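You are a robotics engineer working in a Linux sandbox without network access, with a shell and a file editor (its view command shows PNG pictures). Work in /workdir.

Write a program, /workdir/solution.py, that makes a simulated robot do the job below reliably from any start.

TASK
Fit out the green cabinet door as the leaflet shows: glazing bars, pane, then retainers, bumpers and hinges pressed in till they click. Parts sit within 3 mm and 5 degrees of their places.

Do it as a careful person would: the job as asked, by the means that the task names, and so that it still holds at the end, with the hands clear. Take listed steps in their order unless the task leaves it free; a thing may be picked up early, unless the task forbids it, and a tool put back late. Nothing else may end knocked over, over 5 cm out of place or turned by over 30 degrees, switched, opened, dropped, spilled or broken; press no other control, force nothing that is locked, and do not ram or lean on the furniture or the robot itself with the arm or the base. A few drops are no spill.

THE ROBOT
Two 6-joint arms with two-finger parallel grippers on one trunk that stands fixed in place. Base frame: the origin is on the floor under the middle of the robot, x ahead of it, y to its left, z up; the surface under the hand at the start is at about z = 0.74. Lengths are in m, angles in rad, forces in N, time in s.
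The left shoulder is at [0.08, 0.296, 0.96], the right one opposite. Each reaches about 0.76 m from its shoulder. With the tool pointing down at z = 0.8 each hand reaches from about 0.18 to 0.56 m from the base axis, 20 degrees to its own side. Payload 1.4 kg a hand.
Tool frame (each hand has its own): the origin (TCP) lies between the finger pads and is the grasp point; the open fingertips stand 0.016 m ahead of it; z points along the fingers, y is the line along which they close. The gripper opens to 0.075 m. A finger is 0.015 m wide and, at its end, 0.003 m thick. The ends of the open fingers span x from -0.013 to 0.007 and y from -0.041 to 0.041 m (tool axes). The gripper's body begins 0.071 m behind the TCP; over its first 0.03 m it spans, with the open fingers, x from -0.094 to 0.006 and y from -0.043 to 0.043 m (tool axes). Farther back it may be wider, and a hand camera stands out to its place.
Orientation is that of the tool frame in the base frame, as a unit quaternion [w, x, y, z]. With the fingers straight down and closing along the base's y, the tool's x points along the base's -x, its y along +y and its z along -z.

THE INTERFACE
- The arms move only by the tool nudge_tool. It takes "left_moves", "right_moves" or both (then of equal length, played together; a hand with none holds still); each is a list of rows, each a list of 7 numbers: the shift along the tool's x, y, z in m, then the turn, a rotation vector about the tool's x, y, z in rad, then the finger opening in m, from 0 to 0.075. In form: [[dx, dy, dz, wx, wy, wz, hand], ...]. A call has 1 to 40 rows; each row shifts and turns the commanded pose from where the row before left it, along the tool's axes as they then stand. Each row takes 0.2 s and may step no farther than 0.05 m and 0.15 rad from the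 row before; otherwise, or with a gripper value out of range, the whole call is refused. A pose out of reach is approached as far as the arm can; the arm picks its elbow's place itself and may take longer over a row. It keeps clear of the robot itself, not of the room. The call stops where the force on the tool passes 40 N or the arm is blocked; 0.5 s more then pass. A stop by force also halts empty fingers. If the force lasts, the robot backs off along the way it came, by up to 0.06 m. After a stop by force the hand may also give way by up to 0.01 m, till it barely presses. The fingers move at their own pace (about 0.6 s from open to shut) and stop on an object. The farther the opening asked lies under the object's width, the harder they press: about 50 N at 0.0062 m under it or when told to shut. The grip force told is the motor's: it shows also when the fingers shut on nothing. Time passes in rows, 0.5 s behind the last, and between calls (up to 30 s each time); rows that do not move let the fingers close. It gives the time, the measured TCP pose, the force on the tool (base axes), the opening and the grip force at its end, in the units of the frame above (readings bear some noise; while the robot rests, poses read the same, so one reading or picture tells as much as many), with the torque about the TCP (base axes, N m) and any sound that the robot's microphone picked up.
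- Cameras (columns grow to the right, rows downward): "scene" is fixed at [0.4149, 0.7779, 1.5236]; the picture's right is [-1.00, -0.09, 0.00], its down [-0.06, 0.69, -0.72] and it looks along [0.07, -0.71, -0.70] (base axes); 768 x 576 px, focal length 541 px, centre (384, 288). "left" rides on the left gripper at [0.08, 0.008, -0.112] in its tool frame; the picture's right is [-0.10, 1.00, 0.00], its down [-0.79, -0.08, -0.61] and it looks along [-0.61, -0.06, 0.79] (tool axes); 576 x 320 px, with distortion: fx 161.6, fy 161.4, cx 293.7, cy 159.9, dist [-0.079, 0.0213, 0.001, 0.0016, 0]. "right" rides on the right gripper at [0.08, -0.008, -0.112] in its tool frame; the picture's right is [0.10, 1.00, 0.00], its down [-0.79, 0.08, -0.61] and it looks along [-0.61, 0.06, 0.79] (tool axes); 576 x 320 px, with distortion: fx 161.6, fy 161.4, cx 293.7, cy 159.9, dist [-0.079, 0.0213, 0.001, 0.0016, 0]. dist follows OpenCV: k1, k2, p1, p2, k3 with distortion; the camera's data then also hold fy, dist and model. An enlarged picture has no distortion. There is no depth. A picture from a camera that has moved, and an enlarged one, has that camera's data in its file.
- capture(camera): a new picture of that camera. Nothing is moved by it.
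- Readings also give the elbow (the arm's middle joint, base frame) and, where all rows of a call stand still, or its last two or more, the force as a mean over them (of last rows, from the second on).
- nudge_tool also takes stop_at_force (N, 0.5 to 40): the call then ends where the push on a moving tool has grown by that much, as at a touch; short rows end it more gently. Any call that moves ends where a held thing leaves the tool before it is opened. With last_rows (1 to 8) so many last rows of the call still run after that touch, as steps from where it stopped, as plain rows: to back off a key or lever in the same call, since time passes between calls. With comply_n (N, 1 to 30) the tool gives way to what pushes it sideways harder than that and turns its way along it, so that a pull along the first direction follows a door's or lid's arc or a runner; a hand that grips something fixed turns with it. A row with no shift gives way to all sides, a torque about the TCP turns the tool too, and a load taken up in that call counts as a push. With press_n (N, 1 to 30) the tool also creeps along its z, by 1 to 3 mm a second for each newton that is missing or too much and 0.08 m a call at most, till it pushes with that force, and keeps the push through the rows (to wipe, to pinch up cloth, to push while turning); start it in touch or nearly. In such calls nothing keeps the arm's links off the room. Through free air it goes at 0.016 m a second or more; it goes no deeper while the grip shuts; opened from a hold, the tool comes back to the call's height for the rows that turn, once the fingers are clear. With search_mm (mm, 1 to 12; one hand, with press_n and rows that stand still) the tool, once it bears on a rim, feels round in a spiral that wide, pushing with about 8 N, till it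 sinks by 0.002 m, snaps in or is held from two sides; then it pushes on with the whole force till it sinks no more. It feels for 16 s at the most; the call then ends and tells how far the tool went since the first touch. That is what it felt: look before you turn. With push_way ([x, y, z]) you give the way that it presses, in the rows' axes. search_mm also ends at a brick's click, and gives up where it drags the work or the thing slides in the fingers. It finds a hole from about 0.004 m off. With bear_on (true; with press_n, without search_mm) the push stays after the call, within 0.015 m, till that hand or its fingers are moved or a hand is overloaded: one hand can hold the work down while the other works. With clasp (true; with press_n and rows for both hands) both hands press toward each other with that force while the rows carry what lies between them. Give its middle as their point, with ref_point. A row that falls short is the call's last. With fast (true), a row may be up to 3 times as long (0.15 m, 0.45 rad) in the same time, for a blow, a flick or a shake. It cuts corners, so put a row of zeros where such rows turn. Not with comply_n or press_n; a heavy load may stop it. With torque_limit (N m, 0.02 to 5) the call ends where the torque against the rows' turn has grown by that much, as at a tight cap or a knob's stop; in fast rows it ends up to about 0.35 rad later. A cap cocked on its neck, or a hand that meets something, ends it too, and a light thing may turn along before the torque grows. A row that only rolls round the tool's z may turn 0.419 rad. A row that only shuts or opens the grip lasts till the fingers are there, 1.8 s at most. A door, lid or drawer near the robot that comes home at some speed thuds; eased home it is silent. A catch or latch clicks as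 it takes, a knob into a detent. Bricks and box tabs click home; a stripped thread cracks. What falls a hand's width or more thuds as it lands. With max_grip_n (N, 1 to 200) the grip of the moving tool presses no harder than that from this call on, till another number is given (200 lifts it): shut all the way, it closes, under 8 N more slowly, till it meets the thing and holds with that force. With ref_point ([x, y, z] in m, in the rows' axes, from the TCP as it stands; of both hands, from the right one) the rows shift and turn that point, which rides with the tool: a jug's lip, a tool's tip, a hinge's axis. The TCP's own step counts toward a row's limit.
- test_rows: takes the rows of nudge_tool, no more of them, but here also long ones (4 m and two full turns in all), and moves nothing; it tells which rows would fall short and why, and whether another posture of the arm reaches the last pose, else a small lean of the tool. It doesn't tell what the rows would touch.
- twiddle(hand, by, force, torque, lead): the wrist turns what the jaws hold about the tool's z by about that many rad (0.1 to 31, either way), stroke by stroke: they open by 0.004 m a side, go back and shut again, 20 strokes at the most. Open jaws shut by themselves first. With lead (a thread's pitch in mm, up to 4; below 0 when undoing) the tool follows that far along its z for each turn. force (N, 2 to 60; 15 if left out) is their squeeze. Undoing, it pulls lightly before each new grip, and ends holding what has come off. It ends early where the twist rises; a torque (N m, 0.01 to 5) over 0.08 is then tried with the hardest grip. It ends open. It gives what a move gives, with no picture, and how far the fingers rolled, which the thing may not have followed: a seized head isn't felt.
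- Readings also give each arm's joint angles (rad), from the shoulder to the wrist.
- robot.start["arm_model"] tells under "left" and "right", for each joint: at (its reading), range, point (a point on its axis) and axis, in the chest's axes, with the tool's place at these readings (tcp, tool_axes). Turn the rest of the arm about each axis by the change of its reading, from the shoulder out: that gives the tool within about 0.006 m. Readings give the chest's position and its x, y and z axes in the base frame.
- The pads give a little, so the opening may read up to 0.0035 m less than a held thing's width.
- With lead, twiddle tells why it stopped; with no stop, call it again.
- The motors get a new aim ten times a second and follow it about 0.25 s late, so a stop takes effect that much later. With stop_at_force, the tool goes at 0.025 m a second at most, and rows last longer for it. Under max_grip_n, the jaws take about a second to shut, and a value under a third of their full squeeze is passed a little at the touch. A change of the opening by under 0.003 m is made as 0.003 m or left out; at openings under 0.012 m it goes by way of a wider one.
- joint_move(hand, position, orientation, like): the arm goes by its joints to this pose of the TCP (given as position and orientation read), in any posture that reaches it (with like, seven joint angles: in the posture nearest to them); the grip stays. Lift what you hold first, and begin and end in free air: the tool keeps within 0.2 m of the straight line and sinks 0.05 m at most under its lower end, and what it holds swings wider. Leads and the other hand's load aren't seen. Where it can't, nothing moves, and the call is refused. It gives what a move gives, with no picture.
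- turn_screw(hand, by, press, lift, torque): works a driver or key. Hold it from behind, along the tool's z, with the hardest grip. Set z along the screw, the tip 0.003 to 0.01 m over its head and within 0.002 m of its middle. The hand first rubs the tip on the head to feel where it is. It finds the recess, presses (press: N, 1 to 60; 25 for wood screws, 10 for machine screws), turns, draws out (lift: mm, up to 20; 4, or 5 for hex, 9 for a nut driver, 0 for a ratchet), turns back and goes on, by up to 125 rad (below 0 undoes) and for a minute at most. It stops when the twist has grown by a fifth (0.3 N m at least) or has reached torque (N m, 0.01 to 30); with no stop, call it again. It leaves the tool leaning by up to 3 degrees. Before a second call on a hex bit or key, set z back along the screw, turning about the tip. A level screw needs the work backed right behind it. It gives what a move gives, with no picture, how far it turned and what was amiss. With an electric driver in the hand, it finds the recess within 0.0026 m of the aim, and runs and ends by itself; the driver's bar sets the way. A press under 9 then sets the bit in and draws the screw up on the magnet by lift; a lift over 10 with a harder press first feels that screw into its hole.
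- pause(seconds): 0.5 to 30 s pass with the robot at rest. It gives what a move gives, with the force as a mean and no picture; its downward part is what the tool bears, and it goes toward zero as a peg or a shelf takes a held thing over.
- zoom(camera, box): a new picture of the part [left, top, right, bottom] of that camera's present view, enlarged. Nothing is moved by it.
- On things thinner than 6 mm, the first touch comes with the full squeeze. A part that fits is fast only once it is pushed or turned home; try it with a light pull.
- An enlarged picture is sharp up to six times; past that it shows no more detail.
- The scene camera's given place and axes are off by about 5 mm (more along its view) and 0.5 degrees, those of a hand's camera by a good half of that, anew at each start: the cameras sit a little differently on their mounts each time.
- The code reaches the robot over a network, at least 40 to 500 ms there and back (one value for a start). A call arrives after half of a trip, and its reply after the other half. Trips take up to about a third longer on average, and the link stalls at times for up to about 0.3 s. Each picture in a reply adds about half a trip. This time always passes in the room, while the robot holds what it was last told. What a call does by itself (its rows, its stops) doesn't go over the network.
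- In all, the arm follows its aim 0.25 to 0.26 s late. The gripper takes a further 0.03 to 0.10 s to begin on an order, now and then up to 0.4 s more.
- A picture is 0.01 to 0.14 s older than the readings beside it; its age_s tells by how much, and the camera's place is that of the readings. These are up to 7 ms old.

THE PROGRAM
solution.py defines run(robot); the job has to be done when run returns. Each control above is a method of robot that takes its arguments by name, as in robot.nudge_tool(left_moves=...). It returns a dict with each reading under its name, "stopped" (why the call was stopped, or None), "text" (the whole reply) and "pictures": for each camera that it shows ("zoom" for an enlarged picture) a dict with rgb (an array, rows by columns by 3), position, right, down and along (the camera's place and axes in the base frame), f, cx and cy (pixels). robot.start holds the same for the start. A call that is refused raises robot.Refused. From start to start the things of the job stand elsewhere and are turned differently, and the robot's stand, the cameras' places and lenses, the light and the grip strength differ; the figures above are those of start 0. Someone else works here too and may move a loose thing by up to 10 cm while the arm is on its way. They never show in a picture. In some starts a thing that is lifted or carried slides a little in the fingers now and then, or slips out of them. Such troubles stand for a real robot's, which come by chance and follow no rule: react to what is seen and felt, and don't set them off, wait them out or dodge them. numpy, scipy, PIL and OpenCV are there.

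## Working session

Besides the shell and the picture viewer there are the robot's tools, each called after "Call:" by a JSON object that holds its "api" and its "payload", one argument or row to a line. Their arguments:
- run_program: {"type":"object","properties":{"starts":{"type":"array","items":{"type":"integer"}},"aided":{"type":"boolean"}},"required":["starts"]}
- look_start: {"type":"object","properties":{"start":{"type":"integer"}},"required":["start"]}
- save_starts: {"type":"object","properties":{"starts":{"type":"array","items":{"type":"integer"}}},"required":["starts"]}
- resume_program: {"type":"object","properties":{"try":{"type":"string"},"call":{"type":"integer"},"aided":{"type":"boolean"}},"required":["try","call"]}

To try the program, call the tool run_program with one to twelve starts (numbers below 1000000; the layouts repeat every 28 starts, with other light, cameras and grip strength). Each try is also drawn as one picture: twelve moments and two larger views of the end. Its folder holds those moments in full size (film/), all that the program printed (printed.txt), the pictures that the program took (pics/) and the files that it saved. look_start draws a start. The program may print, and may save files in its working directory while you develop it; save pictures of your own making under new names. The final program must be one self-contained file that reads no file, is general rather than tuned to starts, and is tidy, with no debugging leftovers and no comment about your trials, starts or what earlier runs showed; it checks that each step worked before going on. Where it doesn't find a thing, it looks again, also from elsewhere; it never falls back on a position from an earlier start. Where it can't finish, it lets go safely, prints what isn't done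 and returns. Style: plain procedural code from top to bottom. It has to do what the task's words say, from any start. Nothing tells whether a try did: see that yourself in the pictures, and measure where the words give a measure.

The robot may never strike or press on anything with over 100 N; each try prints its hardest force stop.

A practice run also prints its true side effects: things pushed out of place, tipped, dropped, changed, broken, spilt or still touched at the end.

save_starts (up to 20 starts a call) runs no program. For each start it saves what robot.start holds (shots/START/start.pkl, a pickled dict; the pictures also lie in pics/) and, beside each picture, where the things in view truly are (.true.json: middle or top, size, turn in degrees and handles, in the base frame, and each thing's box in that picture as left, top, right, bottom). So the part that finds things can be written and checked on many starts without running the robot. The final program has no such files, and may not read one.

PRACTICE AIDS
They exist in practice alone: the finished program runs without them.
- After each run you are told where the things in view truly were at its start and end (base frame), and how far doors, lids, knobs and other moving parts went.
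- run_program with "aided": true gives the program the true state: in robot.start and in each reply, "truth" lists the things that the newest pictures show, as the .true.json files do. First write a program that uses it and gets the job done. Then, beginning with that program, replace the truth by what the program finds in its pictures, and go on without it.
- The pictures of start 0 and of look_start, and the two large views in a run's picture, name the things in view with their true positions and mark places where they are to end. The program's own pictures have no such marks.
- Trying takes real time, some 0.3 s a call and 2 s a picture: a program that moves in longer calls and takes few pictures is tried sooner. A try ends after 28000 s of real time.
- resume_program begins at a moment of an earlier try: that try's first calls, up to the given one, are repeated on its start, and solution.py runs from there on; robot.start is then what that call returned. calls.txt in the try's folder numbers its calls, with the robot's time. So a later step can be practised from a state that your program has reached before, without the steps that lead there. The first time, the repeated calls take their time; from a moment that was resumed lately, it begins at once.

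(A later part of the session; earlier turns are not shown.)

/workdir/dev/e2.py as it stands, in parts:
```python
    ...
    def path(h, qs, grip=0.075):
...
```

Call:
{"api": "run_program", "payload": {
  "starts": [193,194,195,196,197,198,199,200,201,202,203,205]
}}

```text
start 193: the program ran to its end; ended at 1147 s after 701 calls; force stops 1, the hardest at 44 N; side effects: none; picture: runs/091_start193/film.png
truly, at the start (base frame, m): long glazing bar middle [0.546, 0.177, 0.746], turned 2.0 degrees; short glazing bar middle [0.468, 0.218, 0.746], turned -85.0 degrees; short glazing bar middle [0.602, 0.291, 0.746], turned -92.0 degrees; clear pane middle [0.546, -0.391, 0.757], turned 17.0 degrees; glass retainer middle [0.349, 0.419, 0.758], turned -101.0 degrees; glass retainer middle [0.4, 0.409, 0.758], turned -101.0 degrees; glass retainer middle [0.451, 0.399, 0.758], turned -101.0 degrees; glass retainer middle [0.34, 0.372, 0.758], turned -101.0 degrees; stem bumper middle [0.391, 0.362, 0.757], turned -101.0 degrees; stem bumper middle [0.442, 0.352, 0.757], turned -101.0 degrees; cup hinge middle [0.732, 0.146, 0.78], turned -75.0 degrees; cup hinge middle [0.557, 0.384, 0.78], turned -111.0 degrees; fittings block middle [0.396, 0.385, 0.748], turned -101.0 degrees; green door frame middle [0.535, -0.05, 0.751], turned -90.0 degrees
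truly, at the end (base frame, m): long glazing bar middle [0.535, -0.05, 0.751], turned -90.0 degrees; short glazing bar middle [0.536, -0.091, 0.751], turned -90.0 degrees; short glazing bar middle [0.535, -0.009, 0.751], turned -90.0 degrees; clear pane middle [0.535, -0.051, 0.774], turned 90.0 degrees; glass retainer middle [0.623, -0.051, 0.765], turned -159.0 degrees; glass retainer middle [0.536, 0.087, 0.765], turned -145.0 degrees; glass retainer middle [0.449, -0.05, 0.765], turned -159.0 degrees; glass retainer middle [0.535, -0.187, 0.765], turned 180.0 degrees; stem bumper middle [0.43, -0.205, 0.763], turned -164.0 degrees; stem bumper middle [0.431, 0.105, 0.763], turned -140.0 degrees; cup hinge middle [0.643, 0.059, 0.79], turned -90.0 degrees; cup hinge middle [0.643, -0.161, 0.79], turned -90.0 degrees; fittings block middle [0.39, 0.384, 0.748], turned -102.0 degrees
Trying again: the short bar is no longer where it was.

start 194: the program ran to its end; ended at 966 s after 626 calls; force stops 0; side effects: none; picture: runs/091_start194/film.png
truly, at the start (base frame, m): long glazing bar middle [0.493, 0.176, 0.746], turned 0.0 degrees; short glazing bar middle [0.462, 0.258, 0.746], turned -90.0 degrees; short glazing bar middle [0.468, 0.302, 0.746], turned -88.0 degrees; clear pane middle [0.474, -0.369, 0.757], turned 3.0 degrees; glass retainer middle [0.459, 0.454, 0.758], turned -112.0 degrees; glass retainer middle [0.507, 0.434, 0.758], turned -112.0 degrees; glass retainer middle [0.555, 0.415, 0.758], turned -112.0 degrees; glass retainer middle [0.441, 0.409, 0.758], turned -112.0 degrees; stem bumper middle [0.489, 0.39, 0.757], turned -112.0 degrees; stem bumper middle [0.537, 0.37, 0.757], turned -112.0 degrees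; cup hinge middle [0.661, 0.258, 0.78], turned -77.0 degrees; cup hinge middle [0.706, 0.376, 0.78], turned -70.0 degrees; green door frame middle [0.535, -0.05, 0.751], turned -90.0 degrees; fittings block middle [0.498, 0.412, 0.748], turned -112.0 degrees
truly, at the end (base frame, m): long glazing bar middle [0.536, -0.051, 0.751], turned -90.0 degrees; short glazing bar middle [0.536, -0.092, 0.751], turned -90.0 degrees; short glazing bar middle [0.536, -0.01, 0.751], turned -90.0 degrees; clear pane middle [0.537, -0.051, 0.774], turned 90.0 degrees; glass retainer middle [0.623, -0.051, 0.765], turned -170.0 degrees; glass retainer middle [0.536, 0.086, 0.765], turned -155.0 degrees; glass retainer middle [0.449, -0.05, 0.765], turned -170.0 degrees; glass retainer middle [0.536, -0.188, 0.765], turned -171.0 degrees; stem bumper middle [0.431, -0.205, 0.763], turned 179.0 degrees; stem bumper middle [0.431, 0.105, 0.763], turned -149.0 degrees; cup hinge middle [0.643, -0.161, 0.79], turned -90.0 degrees; cup hinge middle [0.643, 0.059, 0.79], turned -90.0 degrees; fittings block middle [0.489, 0.41, 0.748], turned -113.0 degrees
Trying again: the short bar is no longer where it was.

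start 195: the program ran to its end; ended at 860 s after 646 calls; force stops 0; side effects: none; picture: runs/091_start195/film.png
truly, at the start (base frame, m): long glazing bar middle [0.56, 0.193, 0.746], turned 1.0 degrees; short glazing bar middle [0.435, 0.234, 0.746], turned -88.0 degrees; short glazing bar middle [0.541, 0.283, 0.746], turned -92.0 degrees; clear pane middle [0.415, -0.364, 0.757], turned 10.0 degrees; glass retainer middle [0.365, 0.422, 0.758], turned -105.0 degrees; glass retainer middle [0.415, 0.409, 0.758], turned -105.0 degrees; glass retainer middle [0.465, 0.395, 0.758], turned -105.0 degrees; glass retainer middle [0.352, 0.376, 0.758], turned -105.0 degrees; stem bumper middle [0.402, 0.362, 0.757], turned -105.0 degrees; stem bumper middle [0.453, 0.348, 0.757], turned -105.0 degrees; cup hinge middle [0.734, 0.263, 0.78], turned -118.0 degrees; cup hinge middle [0.686, 0.371, 0.78], turned -60.0 degrees; fittings block middle [0.409, 0.385, 0.748], turned -105.0 degrees; green door frame middle [0.535, -0.05, 0.751], turned -90.0 degrees
truly, at the end (base frame, m): long glazing bar middle [0.535, -0.049, 0.751], turned -90.0 degrees; short glazing bar middle [0.534, -0.09, 0.751], turned -90.0 degrees; short glazing bar middle [0.535, -0.009, 0.751], turned -90.0 degrees; clear pane middle [0.535, -0.05, 0.774], turned 90.0 degrees; glass retainer middle [0.622, -0.05, 0.765], turned -159.0 degrees; glass retainer middle [0.535, 0.088, 0.765], turned -147.0 degrees; glass retainer middle [0.448, -0.049, 0.765], turned -160.0 degrees; glass retainer middle [0.534, -0.186, 0.765], turned -165.0 degrees; stem bumper middle [0.429, -0.204, 0.763], turned -170.0 degrees; stem bumper middle [0.43, 0.106, 0.763], turned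 -140.0 degrees; cup hinge middle [0.642, 0.06, 0.79], turned -90.0 degrees; cup hinge middle [0.642, -0.16, 0.79], turned -90.0 degrees; fittings block middle [0.409, 0.385, 0.748], turned -106.0 degrees

start 196: the program ran to its end; ended at 818 s after 607 calls; force stops 0; side effects: none; picture: runs/091_start196/film.png
truly, at the start (base frame, m): long glazing bar middle [0.542, 0.179, 0.746], turned -3.0 degrees; short glazing bar middle [0.529, 0.218, 0.746], turned -91.0 degrees; short glazing bar middle [0.45, 0.289, 0.746], turned -86.0 degrees; clear pane middle [0.542, -0.392, 0.757], turned -24.0 degrees; glass retainer middle [0.396, 0.443, 0.758], turned -108.0 degrees; glass retainer middle [0.445, 0.426, 0.758], turned -108.0 degrees; glass retainer middle [0.495, 0.41, 0.758], turned -108.0 degrees; glass retainer middle [0.381, 0.397, 0.758], turned -108.0 degrees; stem bumper middle [0.43, 0.381, 0.757], turned -108.0 degrees; stem bumper middle [0.48, 0.364, 0.757], turned -108.0 degrees; cup hinge middle [0.655, 0.258, 0.78], turned -116.0 degrees; cup hinge middle [0.592, 0.398, 0.78], turned -95.0 degrees; fittings block middle [0.438, 0.404, 0.748], turned -108.0 degrees; green door frame middle [0.535, -0.05, 0.751], turned -90.0 degrees
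truly, at the end (base frame, m): long glazing bar middle [0.534, -0.05, 0.751], turned -90.0 degrees; short glazing bar middle [0.535, -0.009, 0.751], turned -90.0 degrees; short glazing bar middle [0.534, -0.091, 0.751], turned -90.0 degrees; clear pane middle [0.535, -0.05, 0.774], turned 90.0 degrees; glass retainer middle [0.621, -0.05, 0.765], turned -163.0 degrees; glass retainer middle [0.534, 0.087, 0.765], turned -150.0 degrees; glass retainer middle [0.447, -0.05, 0.765], turned -163.0 degrees; glass retainer middle [0.535, -0.187, 0.765], turned -171.0 degrees; stem bumper middle [0.43, -0.205, 0.763], turned -173.0 degrees; cup hinge middle [0.642, 0.06, 0.79], turned -90.0 degrees; cup hinge middle [0.642, -0.16, 0.79], turned -90.0 degrees; fittings block middle [0.433, 0.403, 0.748], turned -109.0 degrees

start 197: the program ran to its end; ended at 956 s after 710 calls; force stops 0; side effects: none; picture: runs/091_start197/film.png
truly, at the start (base frame, m): long glazing bar middle [0.5, 0.211, 0.746], turned 0.0 degrees; short glazing bar middle [0.496, 0.253, 0.746], turned -88.0 degrees; short glazing bar middle [0.49, 0.169, 0.746], turned -93.0 degrees; clear pane middle [0.656, -0.392, 0.757], turned -19.0 degrees; glass retainer middle [0.373, 0.402, 0.758], turned -86.0 degrees; glass retainer middle [0.425, 0.406, 0.758], turned -86.0 degrees; glass retainer middle [0.477, 0.409, 0.758], turned -86.0 degrees; glass retainer middle [0.376, 0.354, 0.758], turned -86.0 degrees; stem bumper middle [0.428, 0.358, 0.757], turned -86.0 degrees; stem bumper middle [0.48, 0.362, 0.757], turned -86.0 degrees; cup hinge middle [0.713, 0.276, 0.78], turned -88.0 degrees; cup hinge middle [0.638, 0.318, 0.78], turned -63.0 degrees; green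 door frame middle [0.535, -0.05, 0.751], turned -90.0 degrees; fittings block middle [0.426, 0.382, 0.748], turned -86.0 degrees
truly, at the end (base frame, m): long glazing bar middle [0.536, -0.051, 0.751], turned -90.0 degrees; short glazing bar middle [0.535, -0.009, 0.751], turned -90.0 degrees; short glazing bar middle [0.536, -0.092, 0.751], turned -90.0 degrees; clear pane middle [0.535, -0.051, 0.774], turned 90.0 degrees; glass retainer middle [0.622, -0.05, 0.765], turned -135.0 degrees; glass retainer middle [0.535, 0.087, 0.765], turned -123.0 degrees; glass retainer middle [0.448, -0.05, 0.765], turned -147.0 degrees; glass retainer middle [0.535, -0.187, 0.765], turned -145.0 degrees; stem bumper middle [0.43, -0.205, 0.763], turned -151.0 degrees; cup hinge middle [0.643, 0.06, 0.79], turned -90.0 degrees; cup hinge middle [0.643, -0.16, 0.79], turned -90.0 degrees; fittings block middle [0.424, 0.385, 0.748], turned -87.0 degrees
Trying again: a part slipped out of the right hand.

start 198: the program ran to its end; ended at 937 s after 604 calls; force stops 0; side effects: none; picture: runs/091_start198/film.png
truly, at the start (base frame, m): long glazing bar middle [0.406, 0.196, 0.746], turned -6.0 degrees; short glazing bar middle [0.445, 0.242, 0.746], turned -88.0 degrees; short glazing bar middle [0.538, 0.295, 0.746], turned -87.0 degrees; clear pane middle [0.503, -0.374, 0.757], turned 19.0 degrees; glass retainer middle [0.393, 0.441, 0.758], turned -103.0 degrees; glass retainer middle [0.444, 0.429, 0.758], turned -103.0 degrees; glass retainer middle [0.494, 0.417, 0.758], turned -103.0 degrees; glass retainer middle [0.382, 0.394, 0.758], turned -103.0 degrees; stem bumper middle [0.433, 0.382, 0.757], turned -103.0 degrees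; stem bumper middle [0.483, 0.371, 0.757], turned -103.0 degrees; cup hinge middle [0.685, 0.273, 0.78], turned -95.0 degrees; cup hinge middle [0.624, 0.384, 0.78], turned -122.0 degrees; fittings block middle [0.438, 0.406, 0.748], turned -103.0 degrees; green door frame middle [0.535, -0.05, 0.751], turned -90.0 degrees
truly, at the end (base frame, m): long glazing bar middle [0.535, -0.05, 0.751], turned -90.0 degrees; short glazing bar middle [0.535, -0.01, 0.751], turned -90.0 degrees; short glazing bar middle [0.536, -0.091, 0.751], turned -90.0 degrees; clear pane middle [0.536, -0.05, 0.774], turned 90.0 degrees; glass retainer middle [0.622, -0.05, 0.765], turned -159.0 degrees; glass retainer middle [0.535, 0.087, 0.765], turned -145.0 degrees; glass retainer middle [0.448, -0.051, 0.765], turned -161.0 degrees; glass retainer middle [0.535, -0.187, 0.765], turned -157.0 degrees; stem bumper middle [0.43, -0.206, 0.763], turned -169.0 degrees; stem bumper middle [0.43, 0.104, 0.763], turned -142.0 degrees; cup hinge middle [0.642, 0.06, 0.79], turned -90.0 degrees; cup hinge middle [0.642, -0.16, 0.79], turned -90.0 degrees; fittings block middle [0.437, 0.406, 0.748], turned -104.0 degrees

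start 199: the program ran to its end; ended at 1026 s after 662 calls; force stops 0; side effects: none; picture: runs/091_start199/film.png
truly, at the start (base frame, m): long glazing bar middle [0.521, 0.196, 0.746], turned -2.0 degrees; short glazing bar middle [0.516, 0.152, 0.746], turned -90.0 degrees; short glazing bar middle [0.457, 0.291, 0.746], turned -85.0 degrees; clear pane middle [0.436, -0.38, 0.757], turned -5.0 degrees; glass retainer middle [0.39, 0.399, 0.758], turned -92.0 degrees; glass retainer middle [0.442, 0.398, 0.758], turned -92.0 degrees; glass retainer middle [0.494, 0.396, 0.758], turned -92.0 degrees; glass retainer middle [0.388, 0.352, 0.758], turned -92.0 degrees; stem bumper middle [0.44, 0.35, 0.757], turned -92.0 degrees; stem bumper middle [0.492, 0.348, 0.757], turned -92.0 degrees; cup hinge middle [0.711, 0.226, 0.78], turned -79.0 degrees; cup hinge middle [0.61, 0.361, 0.78], turned -91.0 degrees; fittings block middle [0.441, 0.374, 0.748], turned -92.0 degrees; green door frame middle [0.535, -0.05, 0.751], turned -90.0 degrees
truly, at the end (base frame, m): long glazing bar middle [0.535, -0.05, 0.751], turned -90.0 degrees; short glazing bar middle [0.535, -0.01, 0.751], turned -90.0 degrees; short glazing bar middle [0.535, -0.091, 0.751], turned -90.0 degrees; clear pane middle [0.535, -0.051, 0.774], turned 90.0 degrees; glass retainer middle [0.622, -0.05, 0.765], turned -142.0 degrees; glass retainer middle [0.535, 0.087, 0.765], turned -131.0 degrees; glass retainer middle [0.448, -0.051, 0.765], turned -145.0 degrees; glass retainer middle [0.536, -0.187, 0.765], turned -144.0 degrees; stem bumper middle [0.431, -0.206, 0.763], turned -153.0 degrees; stem bumper middle [0.43, 0.104, 0.763], turned -125.0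 degrees; cup hinge middle [0.642, 0.06, 0.79], turned -90.0 degrees; cup hinge middle [0.643, -0.16, 0.79], turned -90.0 degrees; fittings block middle [0.436, 0.374, 0.748], turned -92.0 degrees
Trying again: the pane is no longer where it was.
Trying again: a part slipped out of the right hand.

start 200: the program ran to its end; ended at 835 s after 615 calls; force stops 0; side effects: none; picture: runs/091_start200/film.png
truly, at the start (base frame, m): long glazing bar middle [0.538, 0.188, 0.746], turned 1.0 degrees; short glazing bar middle [0.502, 0.253, 0.746], turned -86.0 degrees; short glazing bar middle [0.483, 0.318, 0.746], turned -92.0 degrees; clear pane middle [0.459, -0.384, 0.757], turned 7.0 degrees; glass retainer middle [0.38, 0.435, 0.758], turned -99.0 degrees; glass retainer middle [0.432, 0.427, 0.758], turned -99.0 degrees; glass retainer middle [0.483, 0.419, 0.758], turned -99.0 degrees; glass retainer middle [0.373, 0.388, 0.758], turned -99.0 degrees; stem bumper middle [0.424, 0.38, 0.757], turned -99.0 degrees; stem bumper middle [0.475, 0.371, 0.757], turned -99.0 degrees; cup hinge middle [0.626, 0.266, 0.78], turned -77.0 degrees; cup hinge middle [0.672, 0.382, 0.78], turned -102.0 degrees; green door frame middle [0.535, -0.05, 0.751], turned -90.0 degrees; fittings block middle [0.428, 0.403, 0.748], turned -99.0 degrees
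truly, at the end (base frame, m): long glazing bar middle [0.535, -0.049, 0.751], turned -90.0 degrees; short glazing bar middle [0.535, -0.009, 0.751], turned -90.0 degrees; short glazing bar middle [0.535, -0.09, 0.751], turned -90.0 degrees; clear pane middle [0.535, -0.049, 0.774], turned 90.0 degrees; glass retainer middle [0.621, -0.049, 0.765], turned -154.0 degrees; glass retainer middle [0.534, 0.088, 0.765], turned -143.0 degrees; glass retainer middle [0.447, -0.049, 0.765], turned -156.0 degrees; glass retainer middle [0.534, -0.186, 0.765], turned -161.0 degrees; stem bumper middle [0.429, -0.204, 0.763], turned -165.0 degrees; stem bumper middle [0.429, 0.106, 0.763], turned -137.0 degrees; cup hinge middle [0.641, -0.16, 0.79], turned -90.0 degrees; cup hinge middle [0.642, 0.06, 0.79], turned -89.0 degrees; fittings block middle [0.422, 0.403, 0.748], turned -100.0 degrees

start 201: the program ran to its end; ended at 906 s after 591 calls; force stops 0; side effects: none; picture: runs/091_start201/film.png
truly, at the start (base frame, m): long glazing bar middle [0.462, 0.194, 0.746], turned -3.0 degrees; short glazing bar middle [0.443, 0.243, 0.746], turned -97.0 degrees; short glazing bar middle [0.49, 0.284, 0.746], turned -91.0 degrees; clear pane middle [0.577, -0.405, 0.757], turned -28.0 degrees; glass retainer middle [0.422, 0.384, 0.758], turned -65.0 degrees; glass retainer middle [0.47, 0.406, 0.758], turned -65.0 degrees; glass retainer middle [0.517, 0.428, 0.758], turned -65.0 degrees; glass retainer middle [0.443, 0.341, 0.758], turned -65.0 degrees; stem bumper middle [0.49, 0.363, 0.757], turned -65.0 degrees; stem bumper middle [0.537, 0.385, 0.757], turned -65.0 degrees; cup hinge middle [0.614, 0.26, 0.78], turned -97.0 degrees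; cup hinge middle [0.608, 0.401, 0.78], turned -83.0 degrees; green door frame middle [0.535, -0.05, 0.751], turned -90.0 degrees; fittings block middle [0.48, 0.385, 0.748], turned -65.0 degrees
truly, at the end (base frame, m): long glazing bar middle [0.534, -0.05, 0.751], turned -90.0 degrees; short glazing bar middle [0.534, -0.009, 0.751], turned -90.0 degrees; short glazing bar middle [0.534, -0.091, 0.751], turned -90.0 degrees; clear pane middle [0.535, -0.05, 0.774], turned 90.0 degrees; glass retainer middle [0.534, -0.187, 0.765], turned -124.0 degrees; glass retainer middle [0.535, 0.087, 0.765], turned -103.0 degrees; glass retainer middle [0.448, -0.049, 0.765], turned -121.0 degrees; glass retainer middle [0.622, -0.05, 0.765], turned -103.0 degrees; stem bumper middle [0.429, -0.204, 0.763], turned -126.0 degrees; stem bumper middle [0.43, 0.106, 0.763], turned -102.0 degrees; cup hinge middle [0.642, 0.06, 0.79], turned -90.0 degrees; cup hinge middle [0.642, -0.16, 0.79], turned -90.0 degrees; fittings block middle [0.477, 0.384, 0.748], turned -64.0 degrees

start 202: the program ran to its end; ended at 946 s after 598 calls; force stops 0; side effects: none; picture: runs/091_start202/film.png
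truly, at the start (base frame, m): long glazing bar middle [0.491, 0.185, 0.746], turned 0.0 degrees; short glazing bar middle [0.485, 0.251, 0.746], turned -93.0 degrees; short glazing bar middle [0.501, 0.3, 0.746], turned -86.0 degrees; clear pane middle [0.536, -0.375, 0.757], turned -15.0 degrees; glass retainer middle [0.401, 0.411, 0.758], turned -80.0 degrees; glass retainer middle [0.452, 0.42, 0.758], turned -80.0 degrees; glass retainer middle [0.503, 0.429, 0.758], turned -80.0 degrees; glass retainer middle [0.41, 0.363, 0.758], turned -80.0 degrees; stem bumper middle [0.461, 0.373, 0.757], turned -80.0 degrees; stem bumper middle [0.512, 0.382, 0.757], turned -80.0 degrees; cup hinge middle [0.699, 0.268, 0.78], turned -76.0 degrees; cup hinge middle [0.657, 0.357, 0.78], turned -106.0 degrees; green door frame middle [0.535, -0.05, 0.751], turned -90.0 degrees; fittings block middle [0.457, 0.396, 0.748], turned -80.0 degrees
truly, at the end (base frame, m): long glazing bar middle [0.535, -0.05, 0.751], turned -90.0 degrees; short glazing bar middle [0.534, -0.091, 0.751], turned -90.0 degrees; short glazing bar middle [0.535, -0.009, 0.751], turned -90.0 degrees; clear pane middle [0.535, -0.051, 0.774], turned 90.0 degrees; glass retainer middle [0.621, -0.05, 0.765], turned -124.0 degrees; glass retainer middle [0.534, 0.087, 0.765], turned -121.0 degrees; glass retainer middle [0.447, -0.05, 0.765], turned -137.0 degrees; glass retainer middle [0.534, -0.187, 0.765], turned -135.0 degrees; stem bumper middle [0.429, -0.205, 0.763], turned -143.0 degrees; stem bumper middle [0.429, 0.105, 0.763], turned -117.0 degrees; cup hinge middle [0.642, 0.06, 0.79], turned -90.0 degrees; cup hinge middle [0.642, -0.16, 0.79], turned -90.0 degrees; fittings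 block middle [0.454, 0.398, 0.748], turned -81.0 degrees

start 203: the program ran to its end; ended at 923 s after 647 calls; force stops 0; side effects: none; picture: runs/091_start203/film.png
truly, at the start (base frame, m): long glazing bar middle [0.498, 0.176, 0.746], turned 2.0 degrees; short glazing bar middle [0.507, 0.228, 0.746], turned -77.0 degrees; short glazing bar middle [0.47, 0.292, 0.746], turned -87.0 degrees; clear pane middle [0.653, -0.369, 0.757], turned 16.0 degrees; glass retainer middle [0.351, 0.417, 0.758], turned -101.0 degrees; glass retainer middle [0.402, 0.407, 0.758], turned -101.0 degrees; glass retainer middle [0.453, 0.397, 0.758], turned -101.0 degrees; glass retainer middle [0.342, 0.37, 0.758], turned -101.0 degrees; stem bumper middle [0.393, 0.36, 0.757], turned -101.0 degrees; stem bumper middle [0.444, 0.35, 0.757], turned -101.0 degrees; cup hinge middle [0.684, 0.263, 0.78], turned -68.0 degrees; cup hinge middle [0.681, 0.395, 0.78], turned -78.0 degrees; green door frame middle [0.535, -0.05, 0.751], turned -90.0 degrees; fittings block middle [0.397, 0.383, 0.748], turned -101.0 degrees
truly, at the end (base frame, m): long glazing bar middle [0.534, -0.05, 0.751], turned -90.0 degrees; short glazing bar middle [0.534, -0.008, 0.751], turned -90.0 degrees; short glazing bar middle [0.535, -0.091, 0.751], turned -90.0 degrees; clear pane middle [0.535, -0.05, 0.774], turned 90.0 degrees; glass retainer middle [0.621, -0.05, 0.765], turned -153.0 degrees; glass retainer middle [0.534, 0.087, 0.765], turned -136.0 degrees; glass retainer middle [0.447, -0.05, 0.765], turned -153.0 degrees; glass retainer middle [0.534, -0.187, 0.765], turned -175.0 degrees; stem bumper middle [0.429, -0.205, 0.763], turned -163.0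 degrees; stem bumper middle [0.429, 0.105, 0.763], turned -135.0 degrees; cup hinge middle [0.641, -0.16, 0.79], turned -90.0 degrees; cup hinge middle [0.641, 0.06, 0.79], turned -90.0 degrees; fittings block middle [0.398, 0.385, 0.748], turned -100.0 degrees
Trying again: the short bar is no longer where it was.

start 205: the program ran to its end; ended at 895 s after 645 calls; force stops 0; side effects: none; picture: runs/091_start205/film.png
truly, at the start (base frame, m): long glazing bar middle [0.508, 0.186, 0.746], turned -6.0 degrees; short glazing bar middle [0.502, 0.243, 0.746], turned -83.0 degrees; short glazing bar middle [0.505, 0.287, 0.746], turned -90.0 degrees; clear pane middle [0.532, -0.401, 0.757], turned 16.0 degrees; glass retainer middle [0.448, 0.393, 0.758], turned -77.0 degrees; glass retainer middle [0.499, 0.404, 0.758], turned -77.0 degrees; glass retainer middle [0.55, 0.416, 0.758], turned -77.0 degrees; glass retainer middle [0.459, 0.346, 0.758], turned -77.0 degrees; stem bumper middle [0.509, 0.357, 0.757], turned -77.0 degrees; stem bumper middle [0.56, 0.369, 0.757], turned -77.0 degrees; cup hinge middle [0.634, 0.258, 0.78], turned -97.0 degrees; cup hinge middle [0.696, 0.376, 0.78], turned -110.0 degrees; green door frame middle [0.535, -0.05, 0.751], turned -90.0 degrees; fittings block middle [0.504, 0.381, 0.748], turned -77.0 degrees
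truly, at the end (base frame, m): long glazing bar middle [0.536, -0.051, 0.751], turned -90.0 degrees; short glazing bar middle [0.535, -0.01, 0.751], turned -90.0 degrees; short glazing bar middle [0.535, -0.092, 0.751], turned -90.0 degrees; clear pane middle [0.536, -0.051, 0.774], turned 90.0 degrees; glass retainer middle [0.535, -0.188, 0.765], turned -139.0 degrees; glass retainer middle [0.536, 0.086, 0.765], turned -114.0 degrees; glass retainer middle [0.448, -0.051, 0.765], turned -132.0 degrees; glass retainer middle [0.622, -0.051, 0.765], turned -114.0 degrees; stem bumper middle [0.43, -0.205, 0.763], turned -136.0 degrees; stem bumper middle [0.431, 0.105, 0.763], turned -113.0 degrees; cup hinge middle [0.643, -0.161, 0.79], turned -90.0 degrees; cup hinge middle [0.643, 0.059, 0.79], turned -90.0 degrees; fittings block middle [0.498, 0.381, 0.748], turned -78.0 degrees
```

```bash
cd /workdir; cmp solution.py dev/final_091.py && echo same; for s in 196 197; do ls runs/091_start$s/film | xargs; ls runs/091_start$s/pics | tail -6 | xargs; ls runs/091_start$s/pics | wc -l; cat runs/091_start$s/printed.txt; done; cat runs/091_*/printed.txt | grep -c "Not done"
```

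```text
same
00_0s.png 01_41s.png 02_66s.png 03_105s.png 04_155s.png 05_193s.png 06_268s.png 07_339s.png 08_470s.png 09_647s.png 10_719s.png 11_818s.png
647_zoom.json 647_zoom.png 650_zoom.json 650_zoom.png 651_zoom.json 651_zoom.png
398
00_0s.png 01_41s.png 02_77s.png 03_113s.png 04_162s.png 05_228s.png 06_316s.png 07_438s.png 08_609s.png 09_714s.png 10_836s.png 11_956s.png
751_zoom.json 751_zoom.png 753_zoom.json 753_zoom.png 754_zoom.json 754_zoom.png
454
Trying again: a part slipped out of the right hand.
0
```

View /workdir/runs/091_start197/film.png

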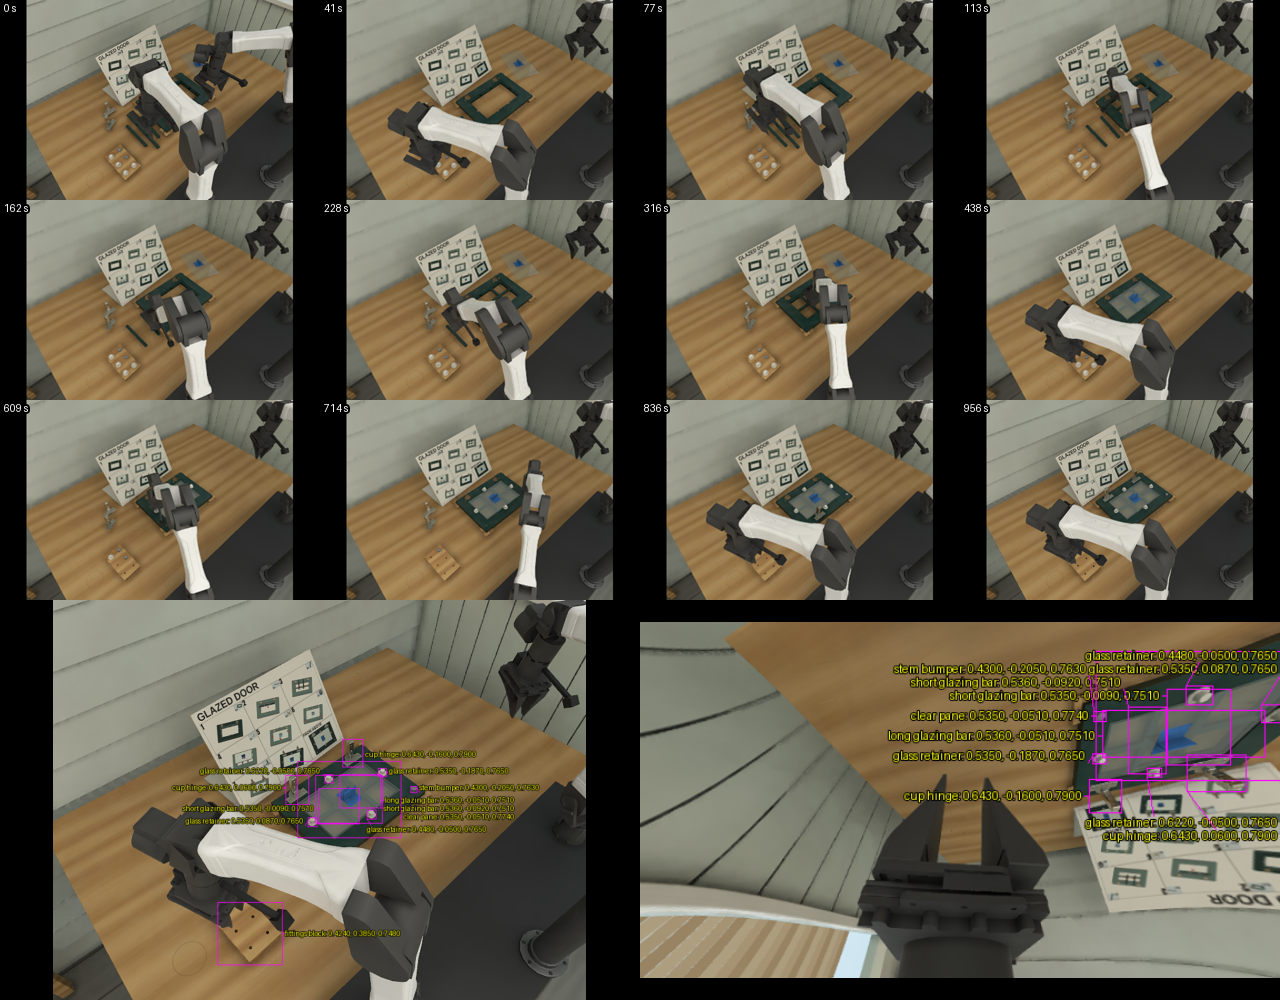

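```bash
cd /workdir; cmp solution.py dev/final_091.py && echo same; wc -l solution.py; ls runs/091_start196 runs/091_start196/film; ls runs/091_start196/pics | grep png | tail -30; echo; cat runs/091_start196/printed.txt; echo; ls runs/091_start197/pics | grep png | tail -30; cat runs/091_start197/printed.txt
```

```text
same
1634 solution.py
runs/091_start196:
calls.txt
film
film.png
pics
printed.txt
solution.py

runs/091_start196/film:
00_0s.png
01_41s.png
02_66s.png
03_105s.png
04_155s.png
05_193s.png
06_268s.png
07_339s.png
08_470s.png
09_647s.png
10_719s.png
11_818s.png
530_zoom.png
532_zoom.png
535_zoom.png
536_zoom.png
546_zoom.png
552_zoom.png
554_zoom.png
563_zoom.png
567_zoom.png
568_zoom.png
583_zoom.png
584_zoom.png
586_zoom.png
587_zoom.png
596_zoom.png
600_zoom.png
601_zoom.png
607_zoom.png
609_zoom.png
610_zoom.png
622_zoom.png
624_zoom.png
628_zoom.png
630_zoom.png
638_zoom.png
642_zoom.png
643_zoom.png
647_zoom.png
650_zoom.png
651_zoom.png


627_zoom.png
629_zoom.png
635_zoom.png
637_zoom.png
645_zoom.png
651_zoom.png
659_zoom.png
663_zoom.png
664_zoom.png
682_zoom.png
683_zoom.png
685_zoom.png
686_zoom.png
694_zoom.png
698_zoom.png
699_zoom.png
705_zoom.png
707_zoom.png
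708_zoom.png
719_zoom.png
721_zoom.png
725_zoom.png
727_zoom.png
732_zoom.png
739_zoom.png
743_zoom.png
744_zoom.png
751_zoom.png
753_zoom.png
754_zoom.png
Trying again: a part slipped out of the right hand.
```

```bash
cd /workdir; tail -25 runs/091_start196/calls.txt | cut -c1-200; echo; tail -25 runs/091_start197/calls.txt | cut -c1-200
```

```text
583 781.5 s nudge_tool
584 782.7 s nudge_tool
585 784.1 s nudge_tool
586 786.0 s nudge_tool
587 786.1 s zoom
588 787.4 s joint_move
589 790.0 s nudge_tool
590 792.0 s nudge_tool
591 792.1 s zoom
592 792.4 s zoom
593 794.2 s nudge_tool
594 795.5 s nudge_tool
595 798.3 s nudge_tool
596 798.4 s zoom
597 800.4 s nudge_tool
598 800.4 s zoom
599 800.7 s zoom
600 803.5 s nudge_tool
601 807.0 s nudge_tool
602 807.8 s nudge_tool
603 809.0 s nudge_tool
604 810.8 s nudge_tool
605 812.7 s nudge_tool
606 813.5 s joint_move
607 818.1 s nudge_tool

686 920.5 s nudge_tool
687 922.5 s nudge_tool
688 922.6 s zoom
689 922.8 s zoom
690 924.7 s nudge_tool
691 925.9 s nudge_tool
692 927.1 s nudge_tool
693 928.4 s nudge_tool
694 931.2 s nudge_tool
695 931.3 s zoom
696 933.3 s nudge_tool
697 933.4 s zoom
698 933.6 s zoom
699 936.5 s nudge_tool
700 939.9 s nudge_tool
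701 941.7 s nudge_tool
702 942.5 s joint_move
703 944.3 s nudge_tool
704 945.1 s joint_move
705 945.9 s nudge_tool
706 947.0 s nudge_tool
707 948.9 s nudge_tool
708 950.5 s nudge_tool
709 951.3 s joint_move
710 955.9 s nudge_tool
```

```bash
cd /workdir; python3 - <<'E'
from PIL import Image, ImageDraw
import glob,os
for s in (196,197):
    fs=sorted(glob.glob(f'runs/091_start{s}/pics/*_zoom.png'))[-30:]
    W,H=320,240
    im=Image.new('RGB',(W*6,H*5))
    for i,f in enumerate(fs):
        a=Image.open(f).convert('RGB'); a.thumbnail((W,H))
        ImageDraw.Draw(a).text((3,3),os.path.basename(f),fill=(255,0,0))
        im.paste(a,((i%6)*W,(i//6)*H))
    im.save(f'dev/late_{s}.png')
E
```

```text
(no output)
```

View /workdir/dev/late_196.png

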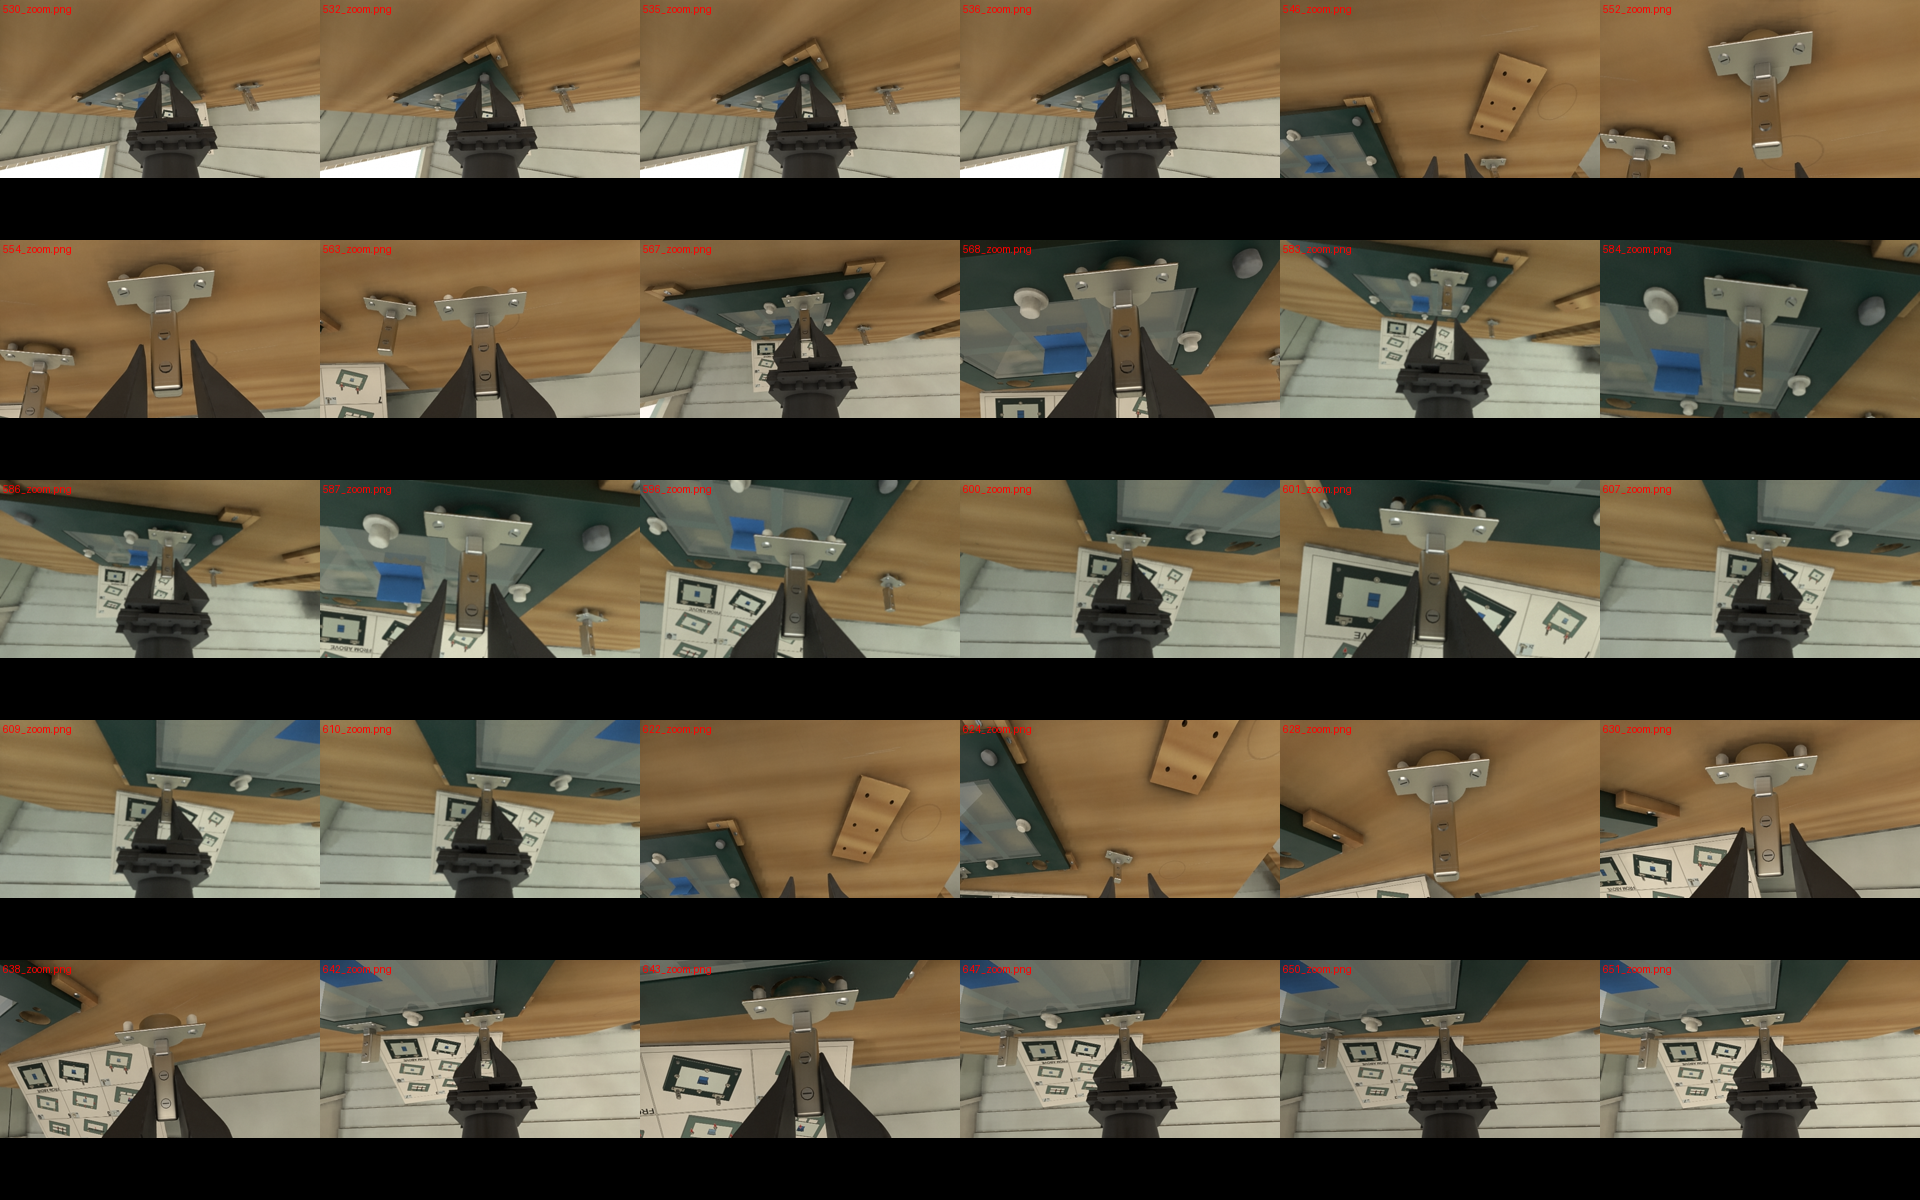

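View /workdir/dev/late_197.png

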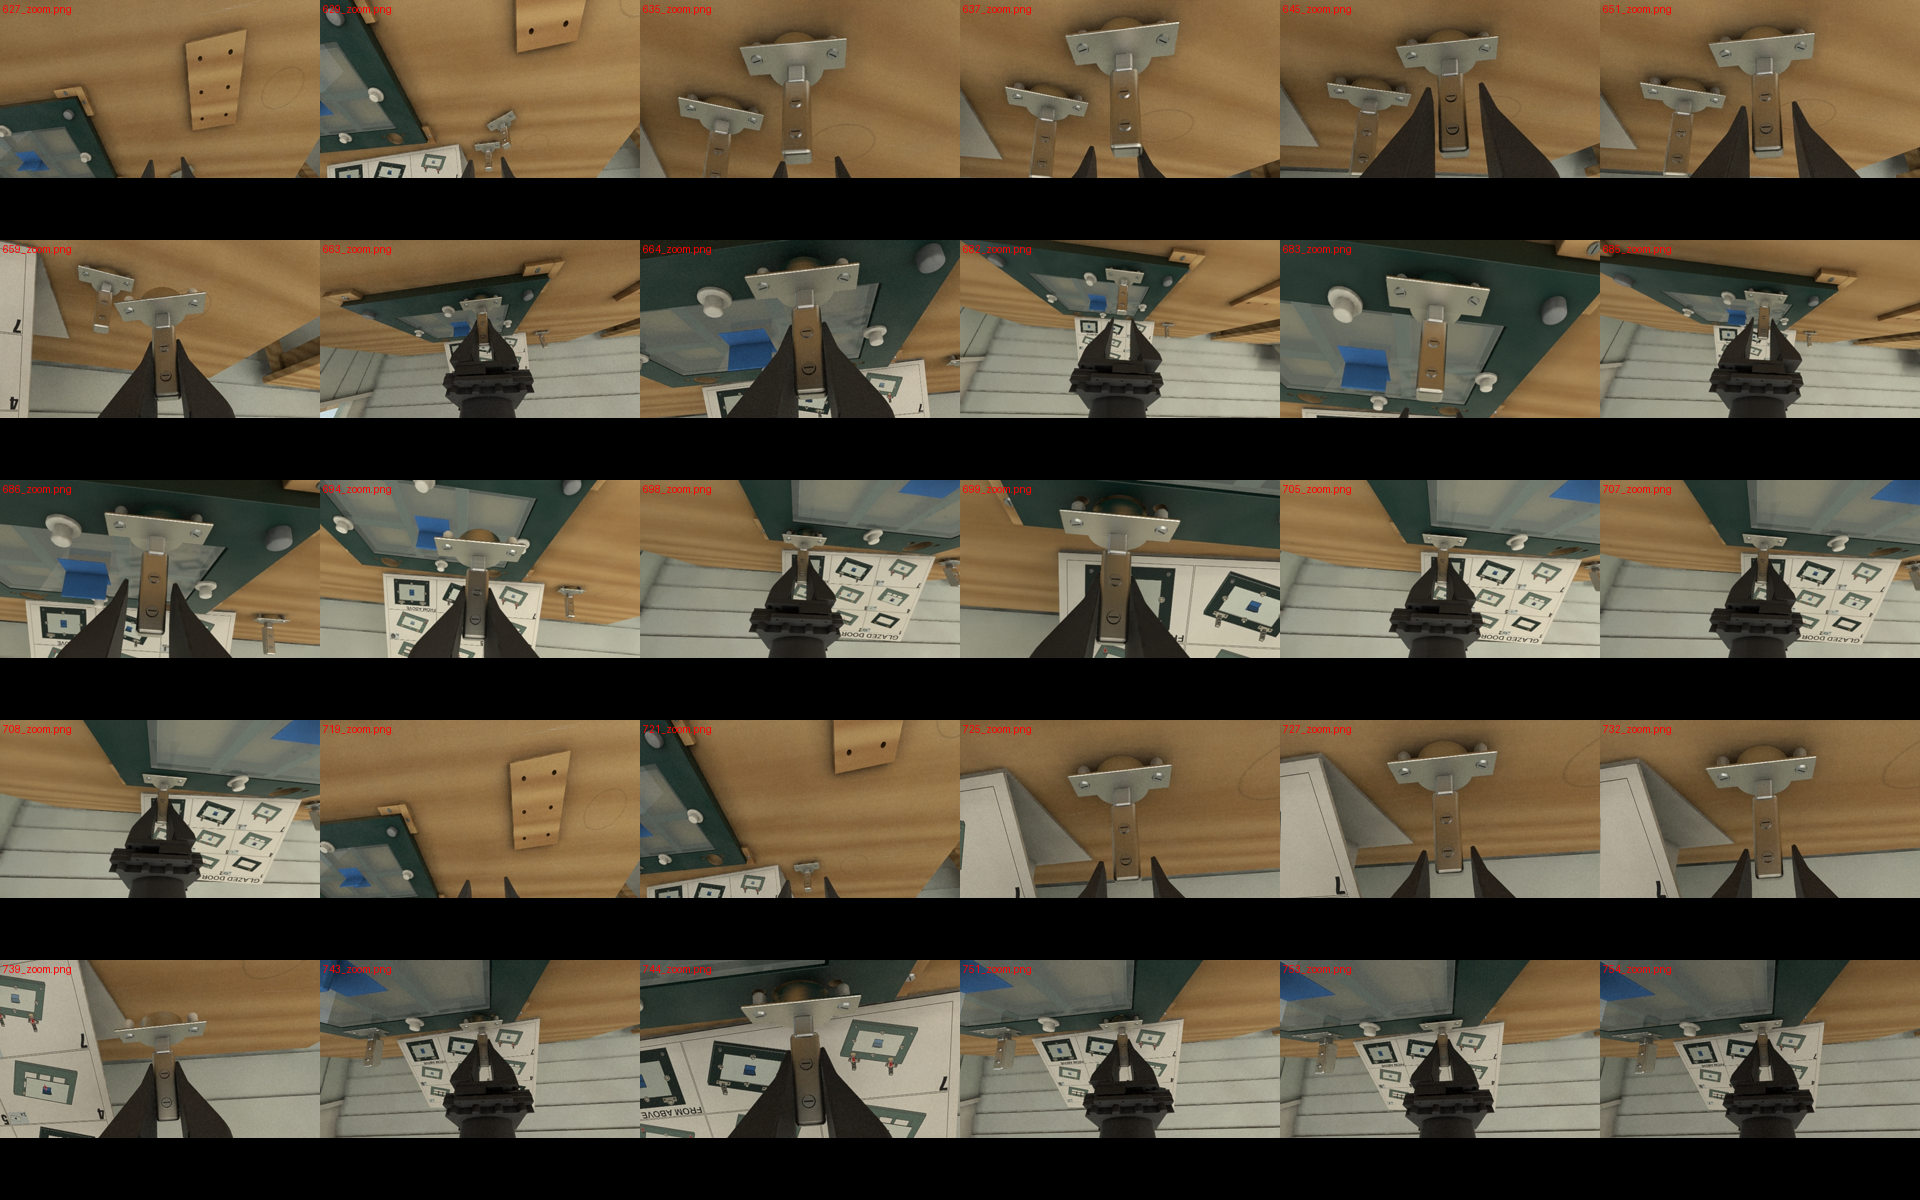

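```bash
cd /workdir; python3 - <<'E'
from PIL import Image, ImageDraw
rows=[(196,['567','583','586']),(197,['663','682','685'])]
im=Image.new('RGB',(1800,1000))
for r,(s,ns) in enumerate(rows):
    for c,n in enumerate(ns):
        a=Image.open(f'runs/091_start{s}/pics/{n}_zoom.png').convert('RGB')
        w,h=a.size
        print(s,n,w,h)
        b=a.crop((0,0,int(w*.45),int(h*.67))).resize((600,500),Image.LANCZOS)
        b=b.point(lambda v:int(255*(v/255)**0.7))
        ImageDraw.Draw(b).text((3,3),f'{s} {n}',fill=(255,0,0))
        im.paste(b,(c*600,r*500))
im.save('dev/corner_check.png')
E
ls runs/091_start197/film
```

```text
196 567 576 320
196 583 576 320
196 586 576 320
197 663 576 320
197 682 576 320
197 685 576 320
00_0s.png
01_41s.png
02_77s.png
03_113s.png
04_162s.png
05_228s.png
06_316s.png
07_438s.png
08_609s.png
09_714s.png
10_836s.png
11_956s.png
```

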